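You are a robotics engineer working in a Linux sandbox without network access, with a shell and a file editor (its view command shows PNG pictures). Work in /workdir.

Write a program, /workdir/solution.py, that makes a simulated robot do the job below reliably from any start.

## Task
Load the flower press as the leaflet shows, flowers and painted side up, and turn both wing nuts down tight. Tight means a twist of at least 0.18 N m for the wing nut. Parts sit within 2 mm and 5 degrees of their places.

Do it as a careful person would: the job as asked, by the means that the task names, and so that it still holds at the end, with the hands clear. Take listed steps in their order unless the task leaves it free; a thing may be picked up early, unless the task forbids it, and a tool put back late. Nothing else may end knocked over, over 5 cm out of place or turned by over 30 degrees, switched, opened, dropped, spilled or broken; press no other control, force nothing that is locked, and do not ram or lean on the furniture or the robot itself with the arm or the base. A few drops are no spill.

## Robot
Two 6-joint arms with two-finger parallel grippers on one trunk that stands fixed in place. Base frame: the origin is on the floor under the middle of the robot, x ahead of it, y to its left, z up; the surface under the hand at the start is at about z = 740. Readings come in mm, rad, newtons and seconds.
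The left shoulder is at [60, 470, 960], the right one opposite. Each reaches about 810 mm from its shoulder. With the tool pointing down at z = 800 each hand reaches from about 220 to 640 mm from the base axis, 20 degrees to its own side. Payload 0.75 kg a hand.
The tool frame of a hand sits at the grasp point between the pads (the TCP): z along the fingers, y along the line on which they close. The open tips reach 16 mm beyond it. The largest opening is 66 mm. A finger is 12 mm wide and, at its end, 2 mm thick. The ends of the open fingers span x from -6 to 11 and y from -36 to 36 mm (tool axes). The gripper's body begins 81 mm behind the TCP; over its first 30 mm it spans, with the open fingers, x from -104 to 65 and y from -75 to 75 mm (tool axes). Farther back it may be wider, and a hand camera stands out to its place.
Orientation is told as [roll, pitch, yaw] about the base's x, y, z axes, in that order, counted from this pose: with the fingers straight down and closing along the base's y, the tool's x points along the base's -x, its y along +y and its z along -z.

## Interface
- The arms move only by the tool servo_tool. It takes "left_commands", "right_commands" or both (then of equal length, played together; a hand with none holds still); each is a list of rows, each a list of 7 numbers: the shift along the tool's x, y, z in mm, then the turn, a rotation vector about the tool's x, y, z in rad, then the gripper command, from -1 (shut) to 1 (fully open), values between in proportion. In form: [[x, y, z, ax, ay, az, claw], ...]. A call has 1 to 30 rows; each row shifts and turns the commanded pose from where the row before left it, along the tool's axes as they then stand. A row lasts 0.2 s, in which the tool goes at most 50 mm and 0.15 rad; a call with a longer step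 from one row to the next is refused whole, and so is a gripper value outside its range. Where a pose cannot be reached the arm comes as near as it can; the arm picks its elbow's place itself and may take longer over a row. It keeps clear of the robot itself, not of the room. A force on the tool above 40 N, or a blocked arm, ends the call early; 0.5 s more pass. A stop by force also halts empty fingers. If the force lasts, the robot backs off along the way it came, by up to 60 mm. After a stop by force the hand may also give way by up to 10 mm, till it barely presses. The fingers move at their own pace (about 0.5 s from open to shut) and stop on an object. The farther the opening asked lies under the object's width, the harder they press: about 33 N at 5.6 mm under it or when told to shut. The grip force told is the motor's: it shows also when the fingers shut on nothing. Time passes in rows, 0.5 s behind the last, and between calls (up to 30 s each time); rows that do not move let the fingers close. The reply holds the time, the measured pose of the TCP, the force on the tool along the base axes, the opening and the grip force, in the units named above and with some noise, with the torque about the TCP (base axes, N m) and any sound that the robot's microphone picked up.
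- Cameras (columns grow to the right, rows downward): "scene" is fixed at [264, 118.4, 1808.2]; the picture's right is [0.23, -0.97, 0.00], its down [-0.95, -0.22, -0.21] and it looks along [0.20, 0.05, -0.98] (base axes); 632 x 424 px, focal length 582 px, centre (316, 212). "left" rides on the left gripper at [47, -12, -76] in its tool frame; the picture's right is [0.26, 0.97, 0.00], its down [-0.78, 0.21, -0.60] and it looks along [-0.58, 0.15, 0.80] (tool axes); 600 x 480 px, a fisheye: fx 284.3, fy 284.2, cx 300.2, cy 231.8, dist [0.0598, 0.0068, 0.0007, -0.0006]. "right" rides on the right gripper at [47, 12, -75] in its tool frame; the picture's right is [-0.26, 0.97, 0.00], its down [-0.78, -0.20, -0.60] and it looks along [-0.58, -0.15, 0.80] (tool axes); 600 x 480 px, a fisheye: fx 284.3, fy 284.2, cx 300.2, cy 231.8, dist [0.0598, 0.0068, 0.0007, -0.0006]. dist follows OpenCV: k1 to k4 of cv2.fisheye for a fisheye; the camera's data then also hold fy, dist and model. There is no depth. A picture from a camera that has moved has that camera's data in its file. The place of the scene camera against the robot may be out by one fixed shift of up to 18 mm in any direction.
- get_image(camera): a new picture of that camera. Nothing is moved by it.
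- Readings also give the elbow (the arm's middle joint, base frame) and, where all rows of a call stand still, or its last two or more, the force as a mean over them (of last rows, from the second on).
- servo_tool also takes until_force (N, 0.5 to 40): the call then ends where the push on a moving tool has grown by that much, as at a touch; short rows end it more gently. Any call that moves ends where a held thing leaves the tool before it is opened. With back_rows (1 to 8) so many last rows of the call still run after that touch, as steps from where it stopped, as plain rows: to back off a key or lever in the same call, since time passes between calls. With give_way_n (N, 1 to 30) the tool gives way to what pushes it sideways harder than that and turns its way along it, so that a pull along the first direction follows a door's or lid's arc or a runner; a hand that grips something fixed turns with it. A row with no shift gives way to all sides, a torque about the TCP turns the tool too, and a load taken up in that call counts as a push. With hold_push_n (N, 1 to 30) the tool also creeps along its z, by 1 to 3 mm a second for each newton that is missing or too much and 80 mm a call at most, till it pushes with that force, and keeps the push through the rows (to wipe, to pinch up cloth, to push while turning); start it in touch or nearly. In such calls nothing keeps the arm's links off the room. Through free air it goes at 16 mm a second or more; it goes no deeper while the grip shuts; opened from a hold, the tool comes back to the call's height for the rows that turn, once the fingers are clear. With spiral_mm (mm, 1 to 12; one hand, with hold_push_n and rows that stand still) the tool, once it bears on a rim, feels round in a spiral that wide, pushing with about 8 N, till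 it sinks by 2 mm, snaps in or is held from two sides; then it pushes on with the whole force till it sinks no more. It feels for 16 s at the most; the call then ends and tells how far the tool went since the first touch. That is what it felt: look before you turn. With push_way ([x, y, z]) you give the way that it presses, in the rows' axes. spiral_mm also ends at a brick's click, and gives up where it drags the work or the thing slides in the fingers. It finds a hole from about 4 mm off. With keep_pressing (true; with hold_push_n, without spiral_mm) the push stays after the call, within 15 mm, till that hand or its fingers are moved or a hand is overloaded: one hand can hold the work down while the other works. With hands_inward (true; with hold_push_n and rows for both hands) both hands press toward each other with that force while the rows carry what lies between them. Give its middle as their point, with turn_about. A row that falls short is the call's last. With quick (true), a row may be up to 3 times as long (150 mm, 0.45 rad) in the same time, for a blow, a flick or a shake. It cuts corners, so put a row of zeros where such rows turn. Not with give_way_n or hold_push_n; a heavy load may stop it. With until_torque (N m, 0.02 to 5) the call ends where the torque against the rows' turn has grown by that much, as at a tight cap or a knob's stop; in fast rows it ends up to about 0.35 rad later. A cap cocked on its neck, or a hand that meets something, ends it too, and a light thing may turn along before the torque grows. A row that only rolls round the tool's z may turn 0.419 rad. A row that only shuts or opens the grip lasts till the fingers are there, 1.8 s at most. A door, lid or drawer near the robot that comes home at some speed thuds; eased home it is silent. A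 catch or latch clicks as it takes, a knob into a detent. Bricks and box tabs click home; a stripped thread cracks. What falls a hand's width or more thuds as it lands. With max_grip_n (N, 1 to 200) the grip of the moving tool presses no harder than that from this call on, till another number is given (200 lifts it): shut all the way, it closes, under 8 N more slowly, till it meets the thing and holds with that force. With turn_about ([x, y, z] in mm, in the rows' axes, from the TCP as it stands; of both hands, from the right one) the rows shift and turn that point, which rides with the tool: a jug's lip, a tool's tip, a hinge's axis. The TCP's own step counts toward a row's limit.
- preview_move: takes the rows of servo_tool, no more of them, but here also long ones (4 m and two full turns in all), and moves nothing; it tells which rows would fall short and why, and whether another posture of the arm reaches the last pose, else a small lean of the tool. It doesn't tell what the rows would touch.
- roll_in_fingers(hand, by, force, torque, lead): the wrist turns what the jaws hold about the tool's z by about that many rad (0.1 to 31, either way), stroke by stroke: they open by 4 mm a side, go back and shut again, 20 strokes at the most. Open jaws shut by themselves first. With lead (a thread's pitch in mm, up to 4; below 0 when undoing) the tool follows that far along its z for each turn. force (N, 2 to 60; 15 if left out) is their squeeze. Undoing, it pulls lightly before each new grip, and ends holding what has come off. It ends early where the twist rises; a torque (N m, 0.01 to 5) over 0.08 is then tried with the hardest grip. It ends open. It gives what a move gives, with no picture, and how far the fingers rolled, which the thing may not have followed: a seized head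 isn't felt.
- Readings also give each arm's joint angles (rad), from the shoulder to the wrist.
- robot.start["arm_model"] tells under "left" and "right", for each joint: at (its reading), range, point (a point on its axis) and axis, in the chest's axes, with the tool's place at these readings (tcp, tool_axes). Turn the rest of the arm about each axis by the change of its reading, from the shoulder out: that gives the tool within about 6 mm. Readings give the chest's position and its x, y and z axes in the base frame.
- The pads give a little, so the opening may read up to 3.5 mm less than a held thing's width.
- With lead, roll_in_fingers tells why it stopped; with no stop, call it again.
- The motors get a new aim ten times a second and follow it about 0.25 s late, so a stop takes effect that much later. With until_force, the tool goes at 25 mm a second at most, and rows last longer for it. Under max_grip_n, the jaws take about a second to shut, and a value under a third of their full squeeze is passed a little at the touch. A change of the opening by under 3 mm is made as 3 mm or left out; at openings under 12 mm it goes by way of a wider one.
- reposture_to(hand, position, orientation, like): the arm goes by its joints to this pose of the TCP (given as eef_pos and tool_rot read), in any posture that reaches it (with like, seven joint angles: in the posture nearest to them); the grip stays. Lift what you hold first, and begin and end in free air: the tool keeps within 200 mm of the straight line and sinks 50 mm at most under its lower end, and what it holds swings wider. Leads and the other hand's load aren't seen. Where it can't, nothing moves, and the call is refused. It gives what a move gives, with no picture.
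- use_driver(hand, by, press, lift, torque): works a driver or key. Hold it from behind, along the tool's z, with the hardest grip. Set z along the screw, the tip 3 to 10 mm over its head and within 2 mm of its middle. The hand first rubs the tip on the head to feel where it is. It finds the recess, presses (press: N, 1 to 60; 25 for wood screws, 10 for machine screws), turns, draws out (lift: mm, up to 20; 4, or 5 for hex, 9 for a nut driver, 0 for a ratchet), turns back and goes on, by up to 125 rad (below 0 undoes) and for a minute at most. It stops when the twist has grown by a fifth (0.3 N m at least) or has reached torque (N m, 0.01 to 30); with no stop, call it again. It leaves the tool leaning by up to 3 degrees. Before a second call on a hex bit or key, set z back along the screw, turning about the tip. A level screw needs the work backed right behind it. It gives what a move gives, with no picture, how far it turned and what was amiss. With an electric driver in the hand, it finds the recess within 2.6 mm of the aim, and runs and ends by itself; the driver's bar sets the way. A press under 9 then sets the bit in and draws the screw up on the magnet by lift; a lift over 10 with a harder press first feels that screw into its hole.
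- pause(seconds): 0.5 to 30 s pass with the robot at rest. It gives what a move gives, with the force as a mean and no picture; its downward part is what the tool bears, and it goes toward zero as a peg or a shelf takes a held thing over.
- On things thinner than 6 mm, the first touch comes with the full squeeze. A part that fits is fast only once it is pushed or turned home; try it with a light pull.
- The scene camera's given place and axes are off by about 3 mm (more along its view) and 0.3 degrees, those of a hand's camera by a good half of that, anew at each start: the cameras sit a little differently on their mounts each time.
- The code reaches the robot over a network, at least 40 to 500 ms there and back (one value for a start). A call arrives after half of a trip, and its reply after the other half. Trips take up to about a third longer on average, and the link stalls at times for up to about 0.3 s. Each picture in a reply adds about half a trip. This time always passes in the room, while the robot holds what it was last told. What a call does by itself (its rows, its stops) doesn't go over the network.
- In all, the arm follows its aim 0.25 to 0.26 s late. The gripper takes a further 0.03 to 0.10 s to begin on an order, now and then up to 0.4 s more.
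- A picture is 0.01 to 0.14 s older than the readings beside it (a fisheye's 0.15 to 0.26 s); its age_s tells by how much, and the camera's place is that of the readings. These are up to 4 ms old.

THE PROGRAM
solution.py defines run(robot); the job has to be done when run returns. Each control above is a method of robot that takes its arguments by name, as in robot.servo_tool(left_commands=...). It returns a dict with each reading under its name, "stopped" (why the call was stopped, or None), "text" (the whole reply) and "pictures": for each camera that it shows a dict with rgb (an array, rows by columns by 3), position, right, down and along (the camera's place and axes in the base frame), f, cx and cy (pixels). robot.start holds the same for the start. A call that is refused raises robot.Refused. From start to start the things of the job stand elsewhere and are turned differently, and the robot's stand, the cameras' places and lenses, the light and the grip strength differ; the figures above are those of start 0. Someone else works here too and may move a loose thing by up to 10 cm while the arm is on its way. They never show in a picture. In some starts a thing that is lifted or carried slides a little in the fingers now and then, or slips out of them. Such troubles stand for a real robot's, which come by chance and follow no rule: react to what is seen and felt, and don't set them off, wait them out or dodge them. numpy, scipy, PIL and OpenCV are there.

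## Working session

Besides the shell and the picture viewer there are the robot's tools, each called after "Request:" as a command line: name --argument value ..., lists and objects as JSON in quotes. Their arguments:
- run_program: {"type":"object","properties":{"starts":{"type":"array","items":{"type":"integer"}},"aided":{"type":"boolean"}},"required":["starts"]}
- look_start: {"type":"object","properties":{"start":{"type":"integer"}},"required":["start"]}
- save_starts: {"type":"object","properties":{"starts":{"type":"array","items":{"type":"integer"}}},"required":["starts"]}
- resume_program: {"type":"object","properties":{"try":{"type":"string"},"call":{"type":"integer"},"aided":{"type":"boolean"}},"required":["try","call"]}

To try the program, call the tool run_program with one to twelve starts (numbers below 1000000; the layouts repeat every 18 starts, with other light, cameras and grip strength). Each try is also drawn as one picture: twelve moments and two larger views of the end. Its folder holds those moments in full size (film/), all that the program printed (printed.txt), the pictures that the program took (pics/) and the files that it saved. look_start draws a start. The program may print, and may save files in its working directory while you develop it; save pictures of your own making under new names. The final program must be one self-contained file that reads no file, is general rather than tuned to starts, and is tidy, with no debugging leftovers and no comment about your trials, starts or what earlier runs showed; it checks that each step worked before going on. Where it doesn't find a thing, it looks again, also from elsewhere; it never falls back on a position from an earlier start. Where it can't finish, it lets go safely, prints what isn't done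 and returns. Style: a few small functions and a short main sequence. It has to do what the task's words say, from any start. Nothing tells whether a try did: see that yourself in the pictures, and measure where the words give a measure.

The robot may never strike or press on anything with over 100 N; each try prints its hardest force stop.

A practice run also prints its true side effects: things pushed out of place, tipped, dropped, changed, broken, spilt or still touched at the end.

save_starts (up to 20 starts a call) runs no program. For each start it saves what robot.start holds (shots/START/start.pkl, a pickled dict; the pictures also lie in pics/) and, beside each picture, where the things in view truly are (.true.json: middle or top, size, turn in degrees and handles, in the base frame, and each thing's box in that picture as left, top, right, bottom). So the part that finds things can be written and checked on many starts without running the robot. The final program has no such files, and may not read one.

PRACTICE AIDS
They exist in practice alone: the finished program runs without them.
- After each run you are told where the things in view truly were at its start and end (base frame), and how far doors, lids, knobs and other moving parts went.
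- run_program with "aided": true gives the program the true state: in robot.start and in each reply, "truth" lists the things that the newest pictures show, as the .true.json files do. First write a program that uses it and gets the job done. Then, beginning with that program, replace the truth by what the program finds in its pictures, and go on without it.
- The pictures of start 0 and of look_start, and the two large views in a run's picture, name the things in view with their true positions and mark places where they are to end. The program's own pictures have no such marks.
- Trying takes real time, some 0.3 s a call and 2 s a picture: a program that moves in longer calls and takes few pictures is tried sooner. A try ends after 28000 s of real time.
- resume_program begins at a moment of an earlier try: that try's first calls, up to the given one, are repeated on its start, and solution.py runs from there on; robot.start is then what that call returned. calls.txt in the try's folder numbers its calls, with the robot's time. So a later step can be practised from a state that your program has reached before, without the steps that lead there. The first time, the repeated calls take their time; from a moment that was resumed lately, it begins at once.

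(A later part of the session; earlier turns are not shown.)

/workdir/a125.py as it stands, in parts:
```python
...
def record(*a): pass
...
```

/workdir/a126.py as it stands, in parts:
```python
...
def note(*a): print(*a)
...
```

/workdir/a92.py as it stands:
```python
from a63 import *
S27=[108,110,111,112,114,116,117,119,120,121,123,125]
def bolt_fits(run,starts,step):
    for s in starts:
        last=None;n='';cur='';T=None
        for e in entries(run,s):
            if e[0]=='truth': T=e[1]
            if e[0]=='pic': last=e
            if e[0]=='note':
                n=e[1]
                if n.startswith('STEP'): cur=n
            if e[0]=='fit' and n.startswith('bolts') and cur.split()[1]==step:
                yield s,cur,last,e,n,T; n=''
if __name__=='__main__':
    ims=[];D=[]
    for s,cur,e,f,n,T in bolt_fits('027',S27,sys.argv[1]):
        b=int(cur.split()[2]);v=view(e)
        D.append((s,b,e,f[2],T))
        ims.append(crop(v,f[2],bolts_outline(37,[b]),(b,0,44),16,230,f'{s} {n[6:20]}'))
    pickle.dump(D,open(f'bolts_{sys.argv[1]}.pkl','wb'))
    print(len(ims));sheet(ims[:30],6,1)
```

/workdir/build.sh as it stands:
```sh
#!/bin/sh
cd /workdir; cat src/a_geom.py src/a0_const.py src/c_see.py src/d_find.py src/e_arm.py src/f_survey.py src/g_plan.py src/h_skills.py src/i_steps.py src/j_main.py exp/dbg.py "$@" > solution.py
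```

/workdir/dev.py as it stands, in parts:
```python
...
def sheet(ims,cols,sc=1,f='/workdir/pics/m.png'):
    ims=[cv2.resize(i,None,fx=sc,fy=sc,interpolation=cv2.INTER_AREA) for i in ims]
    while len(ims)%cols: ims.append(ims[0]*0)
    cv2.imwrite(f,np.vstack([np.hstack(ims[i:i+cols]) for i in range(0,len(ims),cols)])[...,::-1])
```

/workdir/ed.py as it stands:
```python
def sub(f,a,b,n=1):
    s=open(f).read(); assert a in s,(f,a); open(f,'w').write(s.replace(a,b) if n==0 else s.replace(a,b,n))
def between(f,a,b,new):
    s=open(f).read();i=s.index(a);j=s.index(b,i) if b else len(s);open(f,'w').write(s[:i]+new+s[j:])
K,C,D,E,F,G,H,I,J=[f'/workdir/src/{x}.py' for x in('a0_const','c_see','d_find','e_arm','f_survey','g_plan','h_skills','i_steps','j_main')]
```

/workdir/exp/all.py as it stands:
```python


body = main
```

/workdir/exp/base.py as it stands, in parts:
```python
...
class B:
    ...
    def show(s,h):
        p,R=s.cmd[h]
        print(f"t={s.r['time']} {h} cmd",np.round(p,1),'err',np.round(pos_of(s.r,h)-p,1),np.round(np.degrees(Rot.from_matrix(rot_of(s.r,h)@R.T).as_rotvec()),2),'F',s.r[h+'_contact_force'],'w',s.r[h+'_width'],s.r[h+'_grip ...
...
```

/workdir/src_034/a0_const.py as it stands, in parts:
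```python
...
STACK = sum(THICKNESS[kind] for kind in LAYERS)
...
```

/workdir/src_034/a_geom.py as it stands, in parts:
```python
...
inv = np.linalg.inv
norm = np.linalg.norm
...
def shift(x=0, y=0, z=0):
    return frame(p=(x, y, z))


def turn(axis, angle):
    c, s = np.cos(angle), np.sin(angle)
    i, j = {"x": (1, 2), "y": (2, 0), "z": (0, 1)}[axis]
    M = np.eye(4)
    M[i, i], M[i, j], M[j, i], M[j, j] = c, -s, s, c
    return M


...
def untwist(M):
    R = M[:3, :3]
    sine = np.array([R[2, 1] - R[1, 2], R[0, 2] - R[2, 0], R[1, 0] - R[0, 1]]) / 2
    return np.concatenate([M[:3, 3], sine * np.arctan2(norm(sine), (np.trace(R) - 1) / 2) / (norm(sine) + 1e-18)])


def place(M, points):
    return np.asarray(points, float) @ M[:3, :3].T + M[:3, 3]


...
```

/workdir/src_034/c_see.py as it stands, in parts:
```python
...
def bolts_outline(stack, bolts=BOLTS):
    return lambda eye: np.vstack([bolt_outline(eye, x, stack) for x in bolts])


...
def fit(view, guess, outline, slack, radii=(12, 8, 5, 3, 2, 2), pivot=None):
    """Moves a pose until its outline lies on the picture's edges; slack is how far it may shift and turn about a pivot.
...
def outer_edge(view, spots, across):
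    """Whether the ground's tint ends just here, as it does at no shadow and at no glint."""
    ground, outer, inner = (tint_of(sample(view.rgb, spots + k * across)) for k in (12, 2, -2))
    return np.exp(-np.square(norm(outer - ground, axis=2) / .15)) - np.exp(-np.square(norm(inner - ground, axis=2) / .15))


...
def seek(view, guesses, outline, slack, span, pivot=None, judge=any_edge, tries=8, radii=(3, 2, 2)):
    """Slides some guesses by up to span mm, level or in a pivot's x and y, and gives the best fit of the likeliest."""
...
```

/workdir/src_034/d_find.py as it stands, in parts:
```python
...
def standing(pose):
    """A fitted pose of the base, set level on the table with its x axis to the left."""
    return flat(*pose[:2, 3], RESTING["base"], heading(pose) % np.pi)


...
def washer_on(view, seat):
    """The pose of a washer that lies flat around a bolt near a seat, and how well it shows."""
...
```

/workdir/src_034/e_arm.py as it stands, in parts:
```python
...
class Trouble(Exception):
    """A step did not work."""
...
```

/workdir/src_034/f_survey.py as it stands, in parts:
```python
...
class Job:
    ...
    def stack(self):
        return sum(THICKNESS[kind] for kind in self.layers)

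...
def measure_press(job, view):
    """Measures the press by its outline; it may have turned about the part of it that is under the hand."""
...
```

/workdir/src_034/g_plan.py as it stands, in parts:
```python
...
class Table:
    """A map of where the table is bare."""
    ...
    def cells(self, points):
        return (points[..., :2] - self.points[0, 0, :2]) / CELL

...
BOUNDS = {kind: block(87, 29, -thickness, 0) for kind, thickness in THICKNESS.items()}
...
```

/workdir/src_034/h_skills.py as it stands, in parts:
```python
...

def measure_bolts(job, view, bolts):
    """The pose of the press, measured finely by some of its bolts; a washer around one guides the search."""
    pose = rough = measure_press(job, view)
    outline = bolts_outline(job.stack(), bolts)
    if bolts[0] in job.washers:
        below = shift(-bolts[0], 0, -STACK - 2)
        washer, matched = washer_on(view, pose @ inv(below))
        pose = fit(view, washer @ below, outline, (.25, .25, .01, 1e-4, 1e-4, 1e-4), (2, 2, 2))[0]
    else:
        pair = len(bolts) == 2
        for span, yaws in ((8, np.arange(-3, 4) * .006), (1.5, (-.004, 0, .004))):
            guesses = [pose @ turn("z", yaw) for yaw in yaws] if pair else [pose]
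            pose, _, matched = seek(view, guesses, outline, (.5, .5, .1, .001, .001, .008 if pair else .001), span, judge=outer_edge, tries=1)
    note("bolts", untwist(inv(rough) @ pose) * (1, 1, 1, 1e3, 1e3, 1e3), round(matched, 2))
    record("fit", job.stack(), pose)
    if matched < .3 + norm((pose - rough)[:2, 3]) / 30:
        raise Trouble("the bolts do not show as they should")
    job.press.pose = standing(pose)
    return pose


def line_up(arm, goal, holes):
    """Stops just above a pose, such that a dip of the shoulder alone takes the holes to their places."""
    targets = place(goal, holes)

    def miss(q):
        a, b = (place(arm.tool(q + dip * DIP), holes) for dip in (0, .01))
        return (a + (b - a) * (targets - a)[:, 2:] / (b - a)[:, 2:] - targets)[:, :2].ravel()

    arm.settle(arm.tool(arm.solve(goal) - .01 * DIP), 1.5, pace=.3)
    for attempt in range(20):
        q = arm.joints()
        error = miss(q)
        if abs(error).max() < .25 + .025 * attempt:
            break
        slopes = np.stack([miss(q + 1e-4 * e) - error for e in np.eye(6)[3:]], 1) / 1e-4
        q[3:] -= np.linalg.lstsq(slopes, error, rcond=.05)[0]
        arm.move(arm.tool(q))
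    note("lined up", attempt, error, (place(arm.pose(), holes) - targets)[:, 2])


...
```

```bash
cd /workdir && python - <<'E'
from ed import *
sub(C,"for k in (12, 2, -2))","for k in (8, 2, -2))")
between(H,"def measure_bolts(","def line_up(",'''def bolts_near(view, press, stack, bolts, span):
    """Seeks some bolts within span mm of where a pose of the press has them; gives a better pose and how well they show."""
    pair = len(bolts) == 2
    for reach, yaws, tries in ((span, np.arange(-3, 4) * .006, 1), (1.5, (-.004, 0, .004), 4)):
        guesses = [press @ turn("z", yaw) for yaw in yaws] if pair else [press]
        press, _, matched = seek(view, guesses, bolts_outline(stack, bolts), (.5, .5, .1, .001, .001, .008 if pair else .001), reach, judge=outer_edge, tries=tries)
    return press, matched


def measure_bolts(job, view, bolts):
    """The pose of the press, measured finely by some of its bolts; a washer around one guides the search."""
    rough = measure_press(job, view)
    if bolts[0] in job.washers:
        below = shift(-bolts[0], 0, -STACK - 2)
        washer, matched = washer_on(view, rough @ inv(below))
        fits = [(fit(view, washer @ below, bolts_outline(STACK, bolts), (.25, .25, .01, 1e-4, 1e-4, 1e-4), (2, 2, 2))[0], matched)]
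    else:
        fits = [bolts_near(view, rough, job.stack(), bolts, span) for span in (8, 2.5)]
    pose, matched = max(((pose, matched - norm((pose - rough)[:2, 3]) / 35) for pose, matched in fits), key=lambda found: found[1])
    note("bolts", untwist(inv(rough) @ pose) * (1, 1, 1, 1e3, 1e3, 1e3), round(matched, 2))
    record("fit", job.stack(), pose)
    if matched < .33:
        raise Trouble("the bolts do not show as they should")
    job.press.pose = standing(pose)
    return pose


''')
E
cat > a154.py <<'E'
import os,re,collections
for run in('030','032','034'):
  for d in sorted(os.listdir('runs')):
    if not d.startswith(run): continue
    cur='';out=[];prev=''
    for l in open(f'runs/{d}/notes.txt'):
        if l.startswith('STEP'): cur=' '.join(l.split()[1:3])
        if l.startswith('TROUBLE'): out.append(f'{cur}:{l[8:].strip()[:42]}'+('[L]' if 'left the tool' in prev or 'slip' in prev else ''))
        if l.startswith('stopped'): prev=l
        elif l.startswith(('STEP','plan')): prev=''
    c=[]
    for o in out:
        if c and c[-1][0]==o: c[-1][1]+=1
        else: c.append([o,1])
    print(d,'; '.join(o+(f' x{n}' if n>1 else '') for o,n in c))
E
python a154.py
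```

```text
030_start126 tighten 70:found no way to take hold of the press
030_start127 bring_base -:the arm was stopped on its way[L]; tighten -70:the wing nut is not on its bolt[L]
030_start129 clear_site -:the wing nut is not where it was put; tighten 70:found no way to take hold of the press
030_start131 
030_start132 start_nut 70:the nut is not where it was x6
030_start133 clear_site -:the nut did not come up[L]; add_washer 70:the washer did not go onto the press; start_nut -70:the nut did not go onto the press; start_nut -70:the nut is not in the fingers; start_nut -70:the wing nut is not on its bolt x2; start_nut -70:found no way to take a wing nut x2
030_start135 add_layer pad:the pad is not in the fingers; add_layer pad:found no way to take the pad x5
030_start136 clear_site -:the nut did not come up[L]; add_layer fern:the fingers missed the fern; start_nut 70:the nut is not where it was
030_start139 
030_start140 clear_site -:the nut did not come up[L]; add_washer -70:the washer does not lie around its bolt; add_washer 70:found no way to take a washer; add_washer 70:the washer is not in the fingers; start_nut -70:the fingers missed the nut x2
030_start142 clear_site -:the nut is not where it was; clear_site -:the arm was stopped on its way[L]; bring_base -:the base is not in the fingers; bring_base -:the arm was stopped on its way[L]; start_nut 70:the arm was stopped on its way[L]; start_nut 70:the nut is not in the fingers
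030_start143 tighten -70:the press is not where it was[L]; tighten -70:the arm was stopped on its way; tighten -70:the wing nut is not on its bolt x4
032_start146 add_washer -70:the washer is not in the fingers
032_start148 clear_site -:the nut did not come up[L]
032_start150 bring_base -:the base is not in the fingers x2
032_start151 add_washer -70:the washer did not go onto the press
032_start152 
032_start153 
032_start155 
032_start156 
032_start158 clear_site -:the nut did not come up[L]
032_start159 clear_site -:the hand was stopped on its way to the nut x6; add_layer violet:the violet did not come up[L]
032_start160 clear_site -:the fingers missed the nut[L]; start_nut 70:the nut did not go onto the press; tighten -70:found no way to take the press x7
032_start161 
034_start146 clear_site -:the fingers missed the nut[L]; clear_site -:the hand was stopped on its way to the nut; add_layer violet:the arm was stopped on its way[L]; add_layer pad:the pad did not come up[L]; add_layer board:the arm was stopped on its way[L]
034_start148 clear_site -:the nut did not come up[L]
034_start156 add_washer -70:the washer is not in the fingers
034_start159 
034_start160 add_washer -70:the washer is not in the fingers
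034_start162 
034_start163 clear_site -:the hand was stopped on its way to the nut; add_layer pad:the pad did not come up[L]; add_washer -70:the bolts do not show as they should; add_washer -70:the washer is not in the fingers; add_washer 70:found no way to take a washer x8
034_start165 bring_base -:the arm was stopped on its way[L]; add_washer -70:the washer does not lie around its bolt; add_washer 70:found no way to take a washer; add_washer 70:the fingers missed the washer; add_washer 70:the washer did not go onto the press; add_washer 70:the hand was stopped on its way to the was; add_washer 70:the fingers missed the washer; add_washer 70:found no way to take a washer x3
034_start167 add_layer pad:the bolts do not show as they should; add_layer pad:the pad did not go onto the press x3; start_nut 70:the arm was stopped on its way[L]; start_nut 70:found no way to take a wing nut x7
034_start169 
034_start172 
034_start175 
```

```bash
cd /workdir && for s in 148 159 162 169 172 175; do echo $s $(grep -E "^(STEP|END)" runs/034_start$s/notes.txt | awk '{if($1=="END")printf "END %d", $2; else printf "%s:%d/%d ", substr($2,1,9),$5,$7}'); done; grep -c "" runs/034_start169/notes.txt; sed -n '/STEP tighten -70/,/STEP tighten 70/p' runs/034_start169/notes.txt | cut -c1-170 | head -120; ls -la --time-style=full-iso runs/034_start169 | awk '{print $7,$9}' | sort | cut -c1-8,19- | tr '\n' ' '
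```

```text
148 survey:0/0 clear_sit:266/93 clear_sit:367/134 bring_bas:696/258 add_layer:775/289 add_layer:843/321 add_layer:932/361 add_layer:1001/395 add_layer:1085/432 add_layer:1150/463 add_layer:1228/498 add_layer:1318/539 add_washe:1391/571 add_washe:1456/601 start_nut:1511/629 start_nut:1588/659 tighten:1668/693 tighten:2141/858 END 2605undo:0/0
159 survey:0/0 clear_sit:221/92 bring_bas:359/156 add_layer:410/185 add_layer:470/220 add_layer:524/253 add_layer:582/284 add_layer:639/319 add_layer:695/354 add_layer:761/390 add_layer:830/429 add_washe:892/466 add_washe:951/500 start_nut:1009/537 start_nut:1067/565 tighten:1138/603 tighten:1605/805 END 2027undo:0/0
162 survey:0/0 clear_sit:236/93 bring_bas:372/156 add_layer:426/184 add_layer:489/217 add_layer:574/264 add_layer:640/299 add_layer:694/331 add_layer:771/374 add_layer:839/415 add_layer:901/449 add_washe:961/482 add_washe:1024/517 start_nut:1073/546 start_nut:1143/580 tighten:1227/620 tighten:1666/800 END 2114undo:0/0
169 survey:0/0 clear_sit:243/93 bring_bas:458/187 add_layer:527/217 add_layer:591/248 add_layer:657/281 add_layer:711/311 add_layer:776/343 add_layer:834/375 add_layer:909/413 add_layer:981/450 add_washe:1054/486 add_washe:1118/520 start_nut:1176/552 start_nut:1255/586 tighten:1329/618 tighten:1862/926 tighten:2283/1089 END 2405
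172 survey:0/0 clear_sit:233/91 bring_bas:438/181 add_layer:494/207 add_layer:555/240 add_layer:611/271 add_layer:682/306 add_layer:741/339 add_layer:793/369 add_layer:863/404 add_layer:929/438 add_washe:1003/478 add_washe:1072/516 start_nut:1119/544 start_nut:1194/578 tighten:1260/610 tighten:1717/845 tighten:2143/1020 END 2249
175 survey:0/0 clear_sit:247/94 bring_bas:369/149 add_layer:431/176 add_layer:507/212 add_layer:580/248 add_layer:645/284 add_layer:711/315 add_layer:774/350 add_layer:842/384 add_layer:919/423 add_washe:999/463 add_washe:1063/496 start_nut:1101/519 start_nut:1180/553 tighten:1244/582 tighten:1653/739 END 2089
559
STEP tighten -70 t 1329.2 call 618
press [ 0.38 -0.51  0.04  0.34  0.43 -1.62] 0.77
HOLDER set 0.04 force [-3.3, 4.5, 15.6] torque [0.41, -0.32, 0.13] lag [-3. 35.  3.  2. -9. -6.] z 796.91 w 53.6
press [-0.97  0.15  0.02  0.67 -0.4   1.01] 0.51
nut [0.6 0.6 5.9] 1.74 0.75
truth [([268.0, 2.0, 771.0], 90.0), ([268.0, 72.0, 807.0], -162.0), ([268.0, -68.0, 807.0], -170.0)]
HOLDER stroke 0.04 force [-1.0, 2.7, 13.3] torque [0.26, -0.28, 0.04] lag [ -2.  33.   4.  11. -11. -15.] z 796.98 w 53.6
STROKE 1 0.0 False
nut [-0.3 -0.8  6.4] 1.14 0.71
truth [([268.0, 2.0, 771.0], 90.0), ([268.0, 72.0, 807.0], -162.0), ([268.0, -68.0, 806.0], -24.0)]
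HOLDER stroke 0.04 force [-1.3, 2.0, 12.2] torque [0.08, -0.19, -0.08] lag [ -2.  32.   6.   8. -13. -14.] z 796.88 w 53.6
STROKE 2 0.0 False
nut [-0.3 -0.2  5.6] 1.16 0.71
truth [([268.0, 2.0, 771.0], 90.0), ([268.0, 72.0, 807.0], -162.0), ([267.0, -68.0, 806.0], 157.0)]
HOLDER stroke 0.04 force [-0.9, 1.2, 13.3] torque [0.11, -0.19, -0.07] lag [ -1.  32.   5.  13. -12. -17.] z 796.88 w 53.6
STROKE 3 0.0 False
nut [-0.5 -0.2  5.4] 1.17 0.68
truth [([267.0, 2.0, 771.0], 90.0), ([268.0, 72.0, 807.0], -163.0), ([267.0, -68.0, 805.0], -22.0)]
HOLDER stroke 0.04 force [0.1, 0.0, 12.2] torque [0.01, -0.17, -0.04] lag [ -1.  31.   6.  10. -12. -15.] z 796.88 w 53.6
STROKE 4 0.0 False
nut [-0.2 -0.1  4.8] 1.14 0.74
truth [([267.0, 1.0, 771.0], 89.0), ([268.0, 71.0, 807.0], -163.0), ([267.0, -69.0, 805.0], 156.0)]
HOLDER stroke 0.04 force [-0.7, 1.0, 12.1] torque [-0.01, -0.17, -0.06] lag [ -1.  31.   7.  10. -12. -16.] z 796.88 w 53.6
STROKE 5 0.0 False
nut [-0.2  0.1  4. ] 1.2 0.71
truth [([267.0, 1.0, 771.0], 89.0), ([268.0, 71.0, 807.0], -163.0), ([266.0, -69.0, 804.0], -20.0)]
HOLDER stroke 0.04 force [-0.7, 1.6, 11.8] torque [-0.07, -0.21, -0.04] lag [ -2.  31.   7.  10. -12. -16.] z 796.78 w 53.6
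STROKE 6 0.0 False
nut [-0.2 -0.3  3.8] 1.14 0.72
truth [([267.0, 1.0, 771.0], 89.0), ([268.0, 71.0, 807.0], -163.0), ([266.0, -69.0, 804.0], 156.0)]
HOLDER stroke 0.04 force [-0.8, 1.5, 11.5] torque [-0.01, -0.17, -0.01] lag [ -2.  32.   7.   7. -15. -14.] z 797.48 w 53.6
STROKE 7 0.0 False
nut [-0.2 -0.1  3.3] 1.13 0.68
truth [([267.0, 1.0, 771.0], 89.0), ([268.0, 71.0, 807.0], -163.0), ([266.0, -69.0, 803.0], -24.0)]
HOLDER stroke 0.04 force [0.0, 1.7, 11.6] torque [-0.05, -0.13, -0.07] lag [ -1.  32.   7.   9. -14. -16.] z 797.48 w 53.6
STROKE 8 0.0 False
nut [-0.   0.   2.5] 1.15 0.68
truth [([267.0, 1.0, 771.0], 89.0), ([268.0, 71.0, 807.0], -163.0), ([266.0, -69.0, 803.0], 157.0)]
HOLDER stroke 0.04 force [-0.5, 0.9, 11.5] torque [-0.06, -0.19, -0.09] lag [ -0.  32.   7.  13. -13. -18.] z 797.37 w 53.6
STROKE 9 0.0 False
nut [-0.1 -0.   2.2] 1.15 0.65
truth [([267.0, 1.0, 771.0], 89.0), ([268.0, 71.0, 807.0], -163.0), ([266.0, -69.0, 802.0], -23.0)]
HOLDER stroke 0.04 force [0.2, 1.1, 12.0] torque [-0.05, -0.16, -0.05] lag [ -1.  32.   7.  11. -14. -18.] z 797.37 w 53.6
STROKE 10 0.0 False
nut [-0.1 -0.   1.4] 1.2 0.58
truth [([267.0, 1.0, 771.0], 89.0), ([268.0, 71.0, 807.0], -163.0), ([266.0, -69.0, 802.0], 160.0)]
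HOLDER stroke 0.04 force [-1.1, 1.1, 11.9] torque [-0.07, -0.16, -0.01] lag [ -1.  32.   7.  10. -14. -16.] z 797.38 w 53.6
   roll t 1597.4 lag [ 8. 23.] q5 0.11 Tz 0.34 w 19.0 4.0  
   roll t 1600.8 lag [ 8. 21.] q5 0.17 Tz 0.34 w 19.0 4.3  
   roll t 1603.0 lag [ 7. 17.] q5 0.22 Tz 0.29 w 19.4 4.7  
   roll t 1604.1 lag [ 8. 25.] q5 0.23 Tz 0.3 w 19.4 4.7  
   roll t 1605.2 lag [ 8. 23.] q5 0.25 Tz 0.35 w 19.4 4.6  
   roll t 1606.3 lag [ 8. 24.] q5 0.27 Tz 0.33 w 19.4 4.5  
   roll t 1608.6 lag [ 8. 25.] q5 0.31 Tz 0.32 w 19.4 5.7  
   roll t 1609.7 lag [ 8. 22.] q5 0.33 Tz 0.29 w 19.8 6.9  
   roll t 1610.8 lag [ 8. 22.] q5 0.35 Tz 0.32 w 18.6 5.9  
   roll t 1613.1 lag [ 8. 20.] q5 0.39 Tz 0.27 w 19.0 7.1  
   roll t 1614.2 lag [ 8. 21.] q5 0.41 Tz 0.35 w 19.4 7.7  
   roll t 1615.3 lag [ 8. 15.] q5 0.44 Tz 0.28 w 19.4 7.7  
   roll t 1617.5 lag [ 8. 25.] q5 0.47 Tz 0.36 w 19.0 8.0  
   roll t 1618.8 lag [ 8. 20.] q5 0.49 Tz 0.27 w 19.4 7.8  
   roll t 1619.9 lag [ 8. 25.] q5 0.51 Tz 0.35 w 19.4 8.7  
   roll t 1621.0 lag [ 7. 19.] q5 0.53 Tz 0.28 w 19.4 7.7  
   roll t 1622.1 lag [ 8. 21.] q5 0.55 Tz 0.29 w 19.4 8.0  
   roll t 1623.2 lag [ 8. 18.] q5 0.58 Tz 0.29 w 19.4 7.7  
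   roll t 1624.4 lag [ 8. 21.] q5 0.59 Tz 0.39 w 19.4 7.4  
   roll t 1625.5 lag [ 9. 19.] q5 0.61 Tz 0.26 w 19.4 7.6  
   roll t 1626.6 lag [ 8. 19.] q5 0.63 Tz 0.29 w 19.4 8.1  
   roll t 1627.7 lag [ 8. 18.] q5 0.66 Tz 0.3 w 19.4 8.2  
   roll t 1628.8 lag [ 8. 18.] q5 0.67 Tz 0.32 w 19.4 8.4  
   roll t 1630.0 lag [ 8. 20.] q5 0.69 Tz 0.3 w 19.4 7.8  
   roll t 1631.1 lag [ 8. 17.] q5 0.72 Tz 0.34 w 19.4 7.7  
   roll t 1632.2 lag [ 9. 26.] q5 0.73 Tz 0.45 w 19.4 8.0  
   roll t 1633.3 lag [ 8. 20.] q5 0.75 Tz 0.29 w 19.4 8.2  
   roll t 1634.4 lag [ 8. 18.] q5 0.77 Tz 0.3 w 19.4 8.1  
   roll t 1635.5 lag [ 8. 16.] q5 0.8 Tz 0.33 w 19.4 7.2  
   roll t 1636.7 lag [ 8. 20.] q5 0.81 Tz 0.45 w 19.4 7.4  
   roll t 1637.8 lag [ 8. 22.] q5 0.83 Tz 0.35 w 19.4 7.9  
   roll t 1638.9 lag [ 8. 23.] q5 0.85 Tz 0.42 w 19.4 8.3  
   roll t 1640.0 lag [ 7. 18.] q5 0.87 Tz 0.37 w 19.4 7.7  
   roll t 1641.1 lag [ 8. 19.] q5 0.89 Tz 0.35 w 19.4 7.9  
   roll t 1642.2 lag [ 8. 20.] q5 0.91 Tz 0.34 w 19.4 7.7  
   roll t 1643.5 lag [ 8. 21.] q5 0.93 Tz 0.42 w 19.4 7.7  
   roll t 1644.6 lag [ 8. 23.] q5 0.95 Tz 0.35 w 19.4 8.2  
   roll t 1645.7 lag [ 7. 23.] q5 0.97 Tz 0.39 w 19.4 7.7  
   roll t 1646.8 lag [ 8. 23.] q5 0.99 Tz 0.37 w 19.4 8.1  
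   roll t 1647.9 lag [ 7. 19.] q5 1.01 Tz 0.41 w 19.4 7.7  
   roll t 1649.0 lag [ 7. 27.] q5 1.03 Tz 0.45 w 19.4 7.9  
   roll t 1650.2 lag [ 7. 20.] q5 1.05 Tz 0.42 w 19.4 8.1  
   roll t 1651.4 lag [ 8. 19.] q5 1.07 Tz 0.4 w 19.4 8.1  
   roll t 1652.5 lag [ 7. 21.] q5 1.09 Tz 0.35 w 19.4 8.3  
   roll t 1653.6 lag [ 7. 20.] q5 1.11 Tz 0.42 w 19.4 8.2  
   roll t 1654.8 lag [ 7. 21.] q5 1.13 Tz 0.48 w 19.4 7.7  
   roll t 1655.9 lag [ 8. 23.] q5 1.15 Tz 0.5 w 19.8 8.8  
   roll t 1657.0 lag [ 7. 16.] q5 1.18 Tz 0.39 w 20.1 11.0  
   roll t 1658.1 lag [ 7. 26.] q5 1.19 Tz 0.48 w 20.1 10.7  
   roll t 1659.2 lag [ 8. 21.] q5 1.21 Tz 0.44 w 20.1 10.6  
   roll t 1660.4 lag [ 7. 24.] q5 1.23 Tz 0.44 w 20.1 10.3  
   roll t 1661.6 lag [ 7. 25.] q5 1.25 Tz 0.49 w 19.8 10.5  
   roll t 1662.7 lag [ 7. 18.] q5 1.27 Tz 0.44 w 20.1 11.7  
   roll t 1663.8 lag [ 7. 22.] q5 1.29 Tz 0.4 w 20.1 11.6  
   roll t 1664.9 lag [ 6. 26.] q5 1.31 Tz 0.55 w 20.1 11.3  
   roll t 1666.0 lag [ 7. 27.] q5 1.33 Tz 0.49 w 20.5 11.7  
   roll t 1667.2 lag [ 7. 19.] q5 1.35 Tz 0.44 w 20.5 11.9  
   roll t 1668.3 lag [ 7. 17.] q5 1.38 Tz 0.44 w 20.5 11.9  
   roll t 1669.4 lag [ 7. 36.] q5 1.38 Tz 0.51 w 20.5 11.8  
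   roll t 1671.1 lag [ 7. 17.] q5 1.42 Tz 0.43 w 19.8 9.9  
   roll t 1672.2 lag [ 7. 26.] q5 1.43 Tz 0.46 w 19.8 10.0  
   roll t 1673.3 lag [ 7. 25.] q5 1.45 Tz 0.47 w 19.8 9.7  
   roll t 1674.4 lag [ 7. 31.] q5 1.46 Tz 0.53 w 19.8 9.3  
   roll t 1675.7 lag [ 7. 27.] q5 1.49 Tz 0.53 w 19.8 10.1  
   roll t 1676.8 lag [ 7. 26.] q5 1.51 Tz 0.44 w 19.8 9.6  
   roll t 1678.0 lag [ 7. 24.] q5 1.53 Tz 0.46 w 19.8 10.1  
   roll t 1679.1 lag [ 7. 29.] q5 1.54 Tz 0.53 w 19.8 9.4  
   roll t 1680.2 lag [ 7. 21.] q5 1.57 Tz 0.47 w 19.8 9.8  
   roll t 1681.3 lag [ 7. 29.] q5 1.58 Tz 0.58 w 19.8 10.7  
   roll t 1682.5 lag [ 7. 21.] q5 1.61 Tz 0.53 w 19.8 9.5  
   roll t 1683.6 lag [ 7. 26.] q5 1.63 Tz 0.57 w 19.8 10.1  
   roll t 1684.7 lag [ 7. 35.] q5 1.64 Tz 0.53 w 19.8 10.0  
   roll t 1685.9 lag [ 7. 27.] q5 1.67 Tz 0.53 w 19.8 9.9  
  00:00:00 calls.txt 00:00:00 film.png 02:42:58 solution.py 02:42:59 state_0.pkl 02:43:32 .. 02:48:01 state_93.pkl 02:50:54 state_187.pkl 02:51:55 state_217.pkl 02:53:01 state_248.pkl 02:54:15 state_281.pkl 02:55:14 state_311.pkl 02:56:24 state_343.pkl 02:57:39 state_375.pkl 02:59:20 state_413.pkl 03:00:54 state_450.pkl 03:02:04 state_486.pkl 03:03:42 state_520.pkl 03:05:24 state_552.pkl 03:08:08 state_586.pkl 03:10:39 state_618.pkl 04:08:04 state_926.pkl 04:56:28 state_1089.pkl 05:03:32 pics 05:03:32 notes.txt 05:03:36 log.pks 05:03:36 printed.txt 05:04:14 film 05:04:14 . 
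```

```bash
cd /workdir && for d in runs/03[024]_*; do awk -v d=$d '/^STEP/{s=$2} /^plan/ && /base/ && s!="bring_base" {print d, s, $0}' $d/notes.txt; done | cut -c1-200; grep -E "^(small|groups|TROUBLE)" runs/034_start167/notes.txt | tail -22 | cut -c1-220
```

```text
runs/030_start126 tighten plan ('right', 'base', array([259.,   6., 754.]), 0.0, np.float64(0.0), array([261.,   0., 754.]))
runs/030_start126 tighten plan ('left', 'base', array([257.,   0., 754.]), 0.0, np.float64(0.3), array([261.,   0., 754.]))
runs/030_start129 tighten plan ('right', 'base', array([254.,  -5., 754.]), 0.0, np.float64(0.0), array([257.,   0., 754.]))
runs/030_start129 tighten plan ('left', 'base', array([254.,  -9., 754.]), 0.0, np.float64(0.3), array([257.,   0., 754.]))
runs/030_start140 tighten plan ('right', 'base', array([267.,   5., 754.]), 0.0, np.float64(0.0), array([277.,   0., 754.]))
runs/030_start143 tighten plan ('left', 'base', array([272.,  71., 754.]), 0.0, np.float64(0.4), array([277.,  45., 754.]))
runs/030_start143 tighten plan ('left', 'base', array([296.,  74., 754.]), 0.0, np.float64(0.7), array([277.,  45., 754.]))
runs/032_start146 tighten plan ('right', 'base', array([278.,   1., 754.]), 0.0, np.float64(0.0), array([281.,   0., 754.]))
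runs/032_start159 tighten plan ('right', 'base', array([251.,  52., 754.]), 0.0, np.float64(0.0), array([257.,  45., 754.]))
runs/032_start159 tighten plan ('right', 'base', array([252.,  44., 754.]), 0.0, np.float64(0.0), array([257.,  45., 754.]))
runs/034_start156 tighten plan ('right', 'base', array([261.,  13., 754.]), 0.0, np.float64(0.0), array([277.,   0., 754.]))
runs/034_start159 tighten plan ('right', 'base', array([251.,  41., 754.]), 0.0, np.float64(0.0), array([257.,  45., 754.]))
runs/034_start159 tighten plan ('right', 'base', array([251.,  42., 754.]), 0.0, np.float64(0.0), array([257.,  45., 754.]))
runs/034_start162 tighten plan ('right', 'base', array([259.,   1., 754.]), 0.0, np.float64(0.0), array([261.,   0., 754.]))
runs/034_start162 tighten plan ('right', 'base', array([258.,  -3., 754.]), 0.0, np.float64(0.0), array([261.,   0., 754.]))
small [ 676.43 -206.65  750.  ] [] None
small [ 696.16 -124.42  750.  ] [] None
small [713.55  -7.31 750.  ] [] None
groups {'nut': 1} [('base', 0.77, 278.0, -3.0, 754.0)]
small [274.98 -62.37 801.  ] [] None
small [281.71  57.44 801.  ] [] None
small [278.35  -2.47 801.  ] [] None
small [244.73  32.57 750.  ] [] None
small [240.97 -42.63 750.  ] [0.0] None
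small [261.49 111.59 750.  ] [] None
small [280.85  97.37 750.  ] [0.0, 0.0] None
small [ 252.1 -117.3  750. ] [] None
small [ 220.13 -142.04  750.  ] [] None
small [ 284.42 -106.83  750.  ] [] None
small [224.17  63.37 750.  ] [] None
small [222.92  23.37 750.  ] [] None
small [227.61 -19.16 750.  ] [] None
small [352.22  58.62 750.  ] [] None
small [384.17  -4.13 750.  ] [] None
small [591.35 109.97 750.  ] [] None
groups {'nut': 1} [('base', 0.77, 278.0, -2.0, 754.0)]
TROUBLE found no way to take a wing nut
```

```bash
cd /workdir && sed -n '640,690p' runs/034_start169/calls.txt | cut -c1-150; sed -n '700,760p' runs/034_start175/calls.txt | cut -c1-110
```

```text
640 1387.5 s servo_tool
641 1390.4 s servo_tool
642 1390.6 s get_image
643 1392.9 s servo_tool
644 1394.4 s servo_tool
645 1398.5 s servo_tool
646 1402.0 s servo_tool
647 1403.7 s servo_tool
648 1405.6 s servo_tool
649 1408.3 s servo_tool
650 1408.6 s get_image
651 1410.8 s servo_tool
652 1412.3 s servo_tool
653 1417.3 s servo_tool
654 1420.9 s servo_tool
655 1422.6 s servo_tool
656 1424.1 s servo_tool
657 1426.8 s servo_tool
658 1427.0 s get_image
659 1429.1 s servo_tool
660 1430.6 s servo_tool
661 1435.0 s servo_tool
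662 1438.9 s servo_tool
663 1440.6 s servo_tool
664 1442.1 s servo_tool
665 1444.8 s servo_tool
666 1445.0 s get_image
667 1447.3 s servo_tool
668 1448.8 s servo_tool
669 1455.0 s servo_tool
670 1458.5 s servo_tool
671 1460.4 s servo_tool
672 1462.8 s servo_tool
673 1465.5 s servo_tool
674 1465.7 s get_image
675 1467.8 s servo_tool
676 1469.3 s servo_tool
677 1473.4 s servo_tool
678 1476.9 s servo_tool
679 1478.8 s servo_tool
680 1480.7 s servo_tool
681 1483.4 s servo_tool
682 1483.6 s get_image
683 1485.9 s servo_tool
684 1487.4 s servo_tool
685 1491.5 s servo_tool
686 1495.0 s servo_tool
687 1496.8 s servo_tool
688 1498.8 s servo_tool
689 1501.6 s servo_tool
690 1501.8 s get_image
700 1557.9 s servo_tool
701 1559.5 s servo_tool
702 1566.1 s servo_tool
703 1571.0 s servo_tool
704 1575.2 s servo_tool
705 1579.4 s servo_tool
706 1583.6 s servo_tool
707 1589.3 s servo_tool
708 1592.1 s servo_tool
709 1593.3 s servo_tool
710 1594.5 s servo_tool
711 1595.6 s servo_tool
712 1597.7 s servo_tool
713 1599.3 s servo_tool
714 1602.3 s servo_tool
715 1602.5 s get_image
716 1604.8 s servo_tool
717 1606.6 s servo_tool
718 1608.4 s servo_tool
719 1610.2 s servo_tool
720 1611.9 s servo_tool
721 1613.5 s servo_tool
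722 1618.3 s servo_tool
723 1621.1 s servo_tool
724 1622.2 s servo_tool
725 1623.4 s servo_tool
726 1624.5 s servo_tool
727 1626.3 s servo_tool
728 1627.9 s servo_tool
729 1629.3 s servo_tool
730 1630.8 s servo_tool
731 1632.8 s servo_tool
732 1634.4 s servo_tool
733 1636.7 s servo_tool
734 1638.5 s servo_tool
735 1645.3 s servo_tool
736 1646.5 s servo_tool
737 1648.2 s servo_tool
738 1653.5 s servo_tool
739 1653.8 s get_image
740 1655.8 s servo_tool
741 1656.1 s get_image
742 1658.0 s servo_tool
743 1663.7 s servo_tool
744 1665.9 s servo_tool
745 1668.1 s servo_tool
746 1670.2 s servo_tool
747 1671.4 s servo_tool
748 1673.0 s servo_tool
749 1678.4 s servo_tool
750 1680.1 s servo_tool
751 1680.4 s get_image
752 1681.0 s get_image
753 1684.3 s servo_tool
754 1686.1 s servo_tool
755 1687.6 s servo_tool
756 1691.8 s servo_tool
757 1695.4 s servo_tool
758 1697.1 s servo_tool
759 1698.7 s servo_tool
760 1701.6 s servo_tool
```

```bash
cd /workdir && ./build.sh exp/all.py && cat dev.py | head -20; cat dev2.py | head; cat > a155.py <<'E'
from a92 import *
import glob
ims=[]
for s in(167,165,163):
    f=sorted(glob.glob(f'runs/034_start{s}/state_*.pkl'),key=lambda f:int(f.split('_')[-1][:-4]))
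    for g in (f[-6],f[-1]):
        st=pickle.load(open(g,'rb'));T=Table();im=np.dstack([st['bare']*200]*3).astype(np.uint8)
        for t in st['things']:
            c=np.round(T.cells(place(t[1],BOUNDS[t[0]]))).astype(np.int32);cv2.polylines(im,[cv2.convexHull(c)],True,(255,0,0))
        ims.append(cv2.resize(im[320-90:320+90,20:140],None,fx=2.2,fy=2.2,interpolation=0));print(g,[(t[0],t[1][:3,3].round()) for t in st['things']])
sheet(ims,6,1)
E
python a155.py
```

```text
import pickle,glob,time,sys
for f in('a_geom','a0_const','c_see','d_find'): exec(open(f'/workdir/src/{f}.py').read())
from tab import truth
np.set_printoptions(precision=2,suppress=True,linewidth=200)
NAMES={'cardboard pad':'pad','daisy blotter':'daisy','violet blotter':'violet','fern blotter':'fern','painted board':'board','press base':'base','washer':'washer','wing nut':'nut'}
def pics(run,s):
    for e in pickle.load(open(f'/workdir/runs/{run}_start{s}/log.pkl','rb')):
        if e[0]=='pic':
            v=View(e[3],e[1],e[4],66);v.pose=forward(e[1],e[4])@MOUNT[e[1]];v.tag,v.raw=e[2],e[3]['rgb'];yield v
def draw(v,items,sc=1):
    im=v.raw.copy();im[v.clear<1]=im[v.clear<1]//2+np.array([60,0,60],np.uint8)
    im=cv2.resize(im,None,fx=sc,fy=sc,interpolation=cv2.INTER_CUBIC)
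    for name,pose,ol in items:
        uv=v.pixels(pose,ol((inv(pose)@v.pose)[:3,3])[:,:3])
        for u in uv:
            if np.all(abs(u)<3000): cv2.circle(im,tuple(np.round(((u+.5)*sc-.5)*16).astype(int)),10,(255,0,0),-1,cv2.LINE_AA,4)
        if name: cv2.putText(im,name,tuple((uv.mean(0)*sc).astype(int)),0,.5,(255,255,0),2)
    return im
def sheet(ims,cols,sc=1,f='/workdir/pics/m.png'):
    ims=[cv2.resize(i,None,fx=sc,fy=sc,interpolation=cv2.INTER_AREA) for i in ims]
from a22 import *
for f in('e_arm','f_survey','g_plan','h_skills','i_steps'): exec(open(f'/workdir/src/{f}.py').read())
def note(*a): print(*a)
def record(*a): pass
class FakeArm(Arm):
    def __init__(self,side):
        self.side,self.sign,self.sightings=side,1 if side=='left' else -1,[];self.adjust(0*ERRORS)
def calibrated(V):
    arms={s:FakeArm(s) for s in('left','right')}
    for v in V:
runs/034_start167/state_1323.pkl [('base', array([278.,  -3., 754.]))]
runs/034_start167/state_3078.pkl [('base', array([278.,  -3., 754.]))]
runs/034_start165/state_1065.pkl [('base', array([255.,  -5., 754.])), ('nut', array([ 341., -164.,  740.])), ('nut', array([385., 178., 740.])), ('washer', array([243., -83., 793.]))]
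runs/034_start165/state_1752.pkl [('nut', array([ 341., -164.,  740.])), ('nut', array([385., 178., 740.])), ('base', array([248.,  -0., 754.]))]
runs/034_start163/state_1505.pkl [('nut', array([280., 178., 740.])), ('nut', array([ 341., -180.,  740.])), ('base', array([274.,   3., 754.]))]
runs/034_start163/state_2788.pkl [('nut', array([280., 178., 740.])), ('nut', array([ 341., -180.,  740.])), ('base', array([274.,   3., 754.]))]
```

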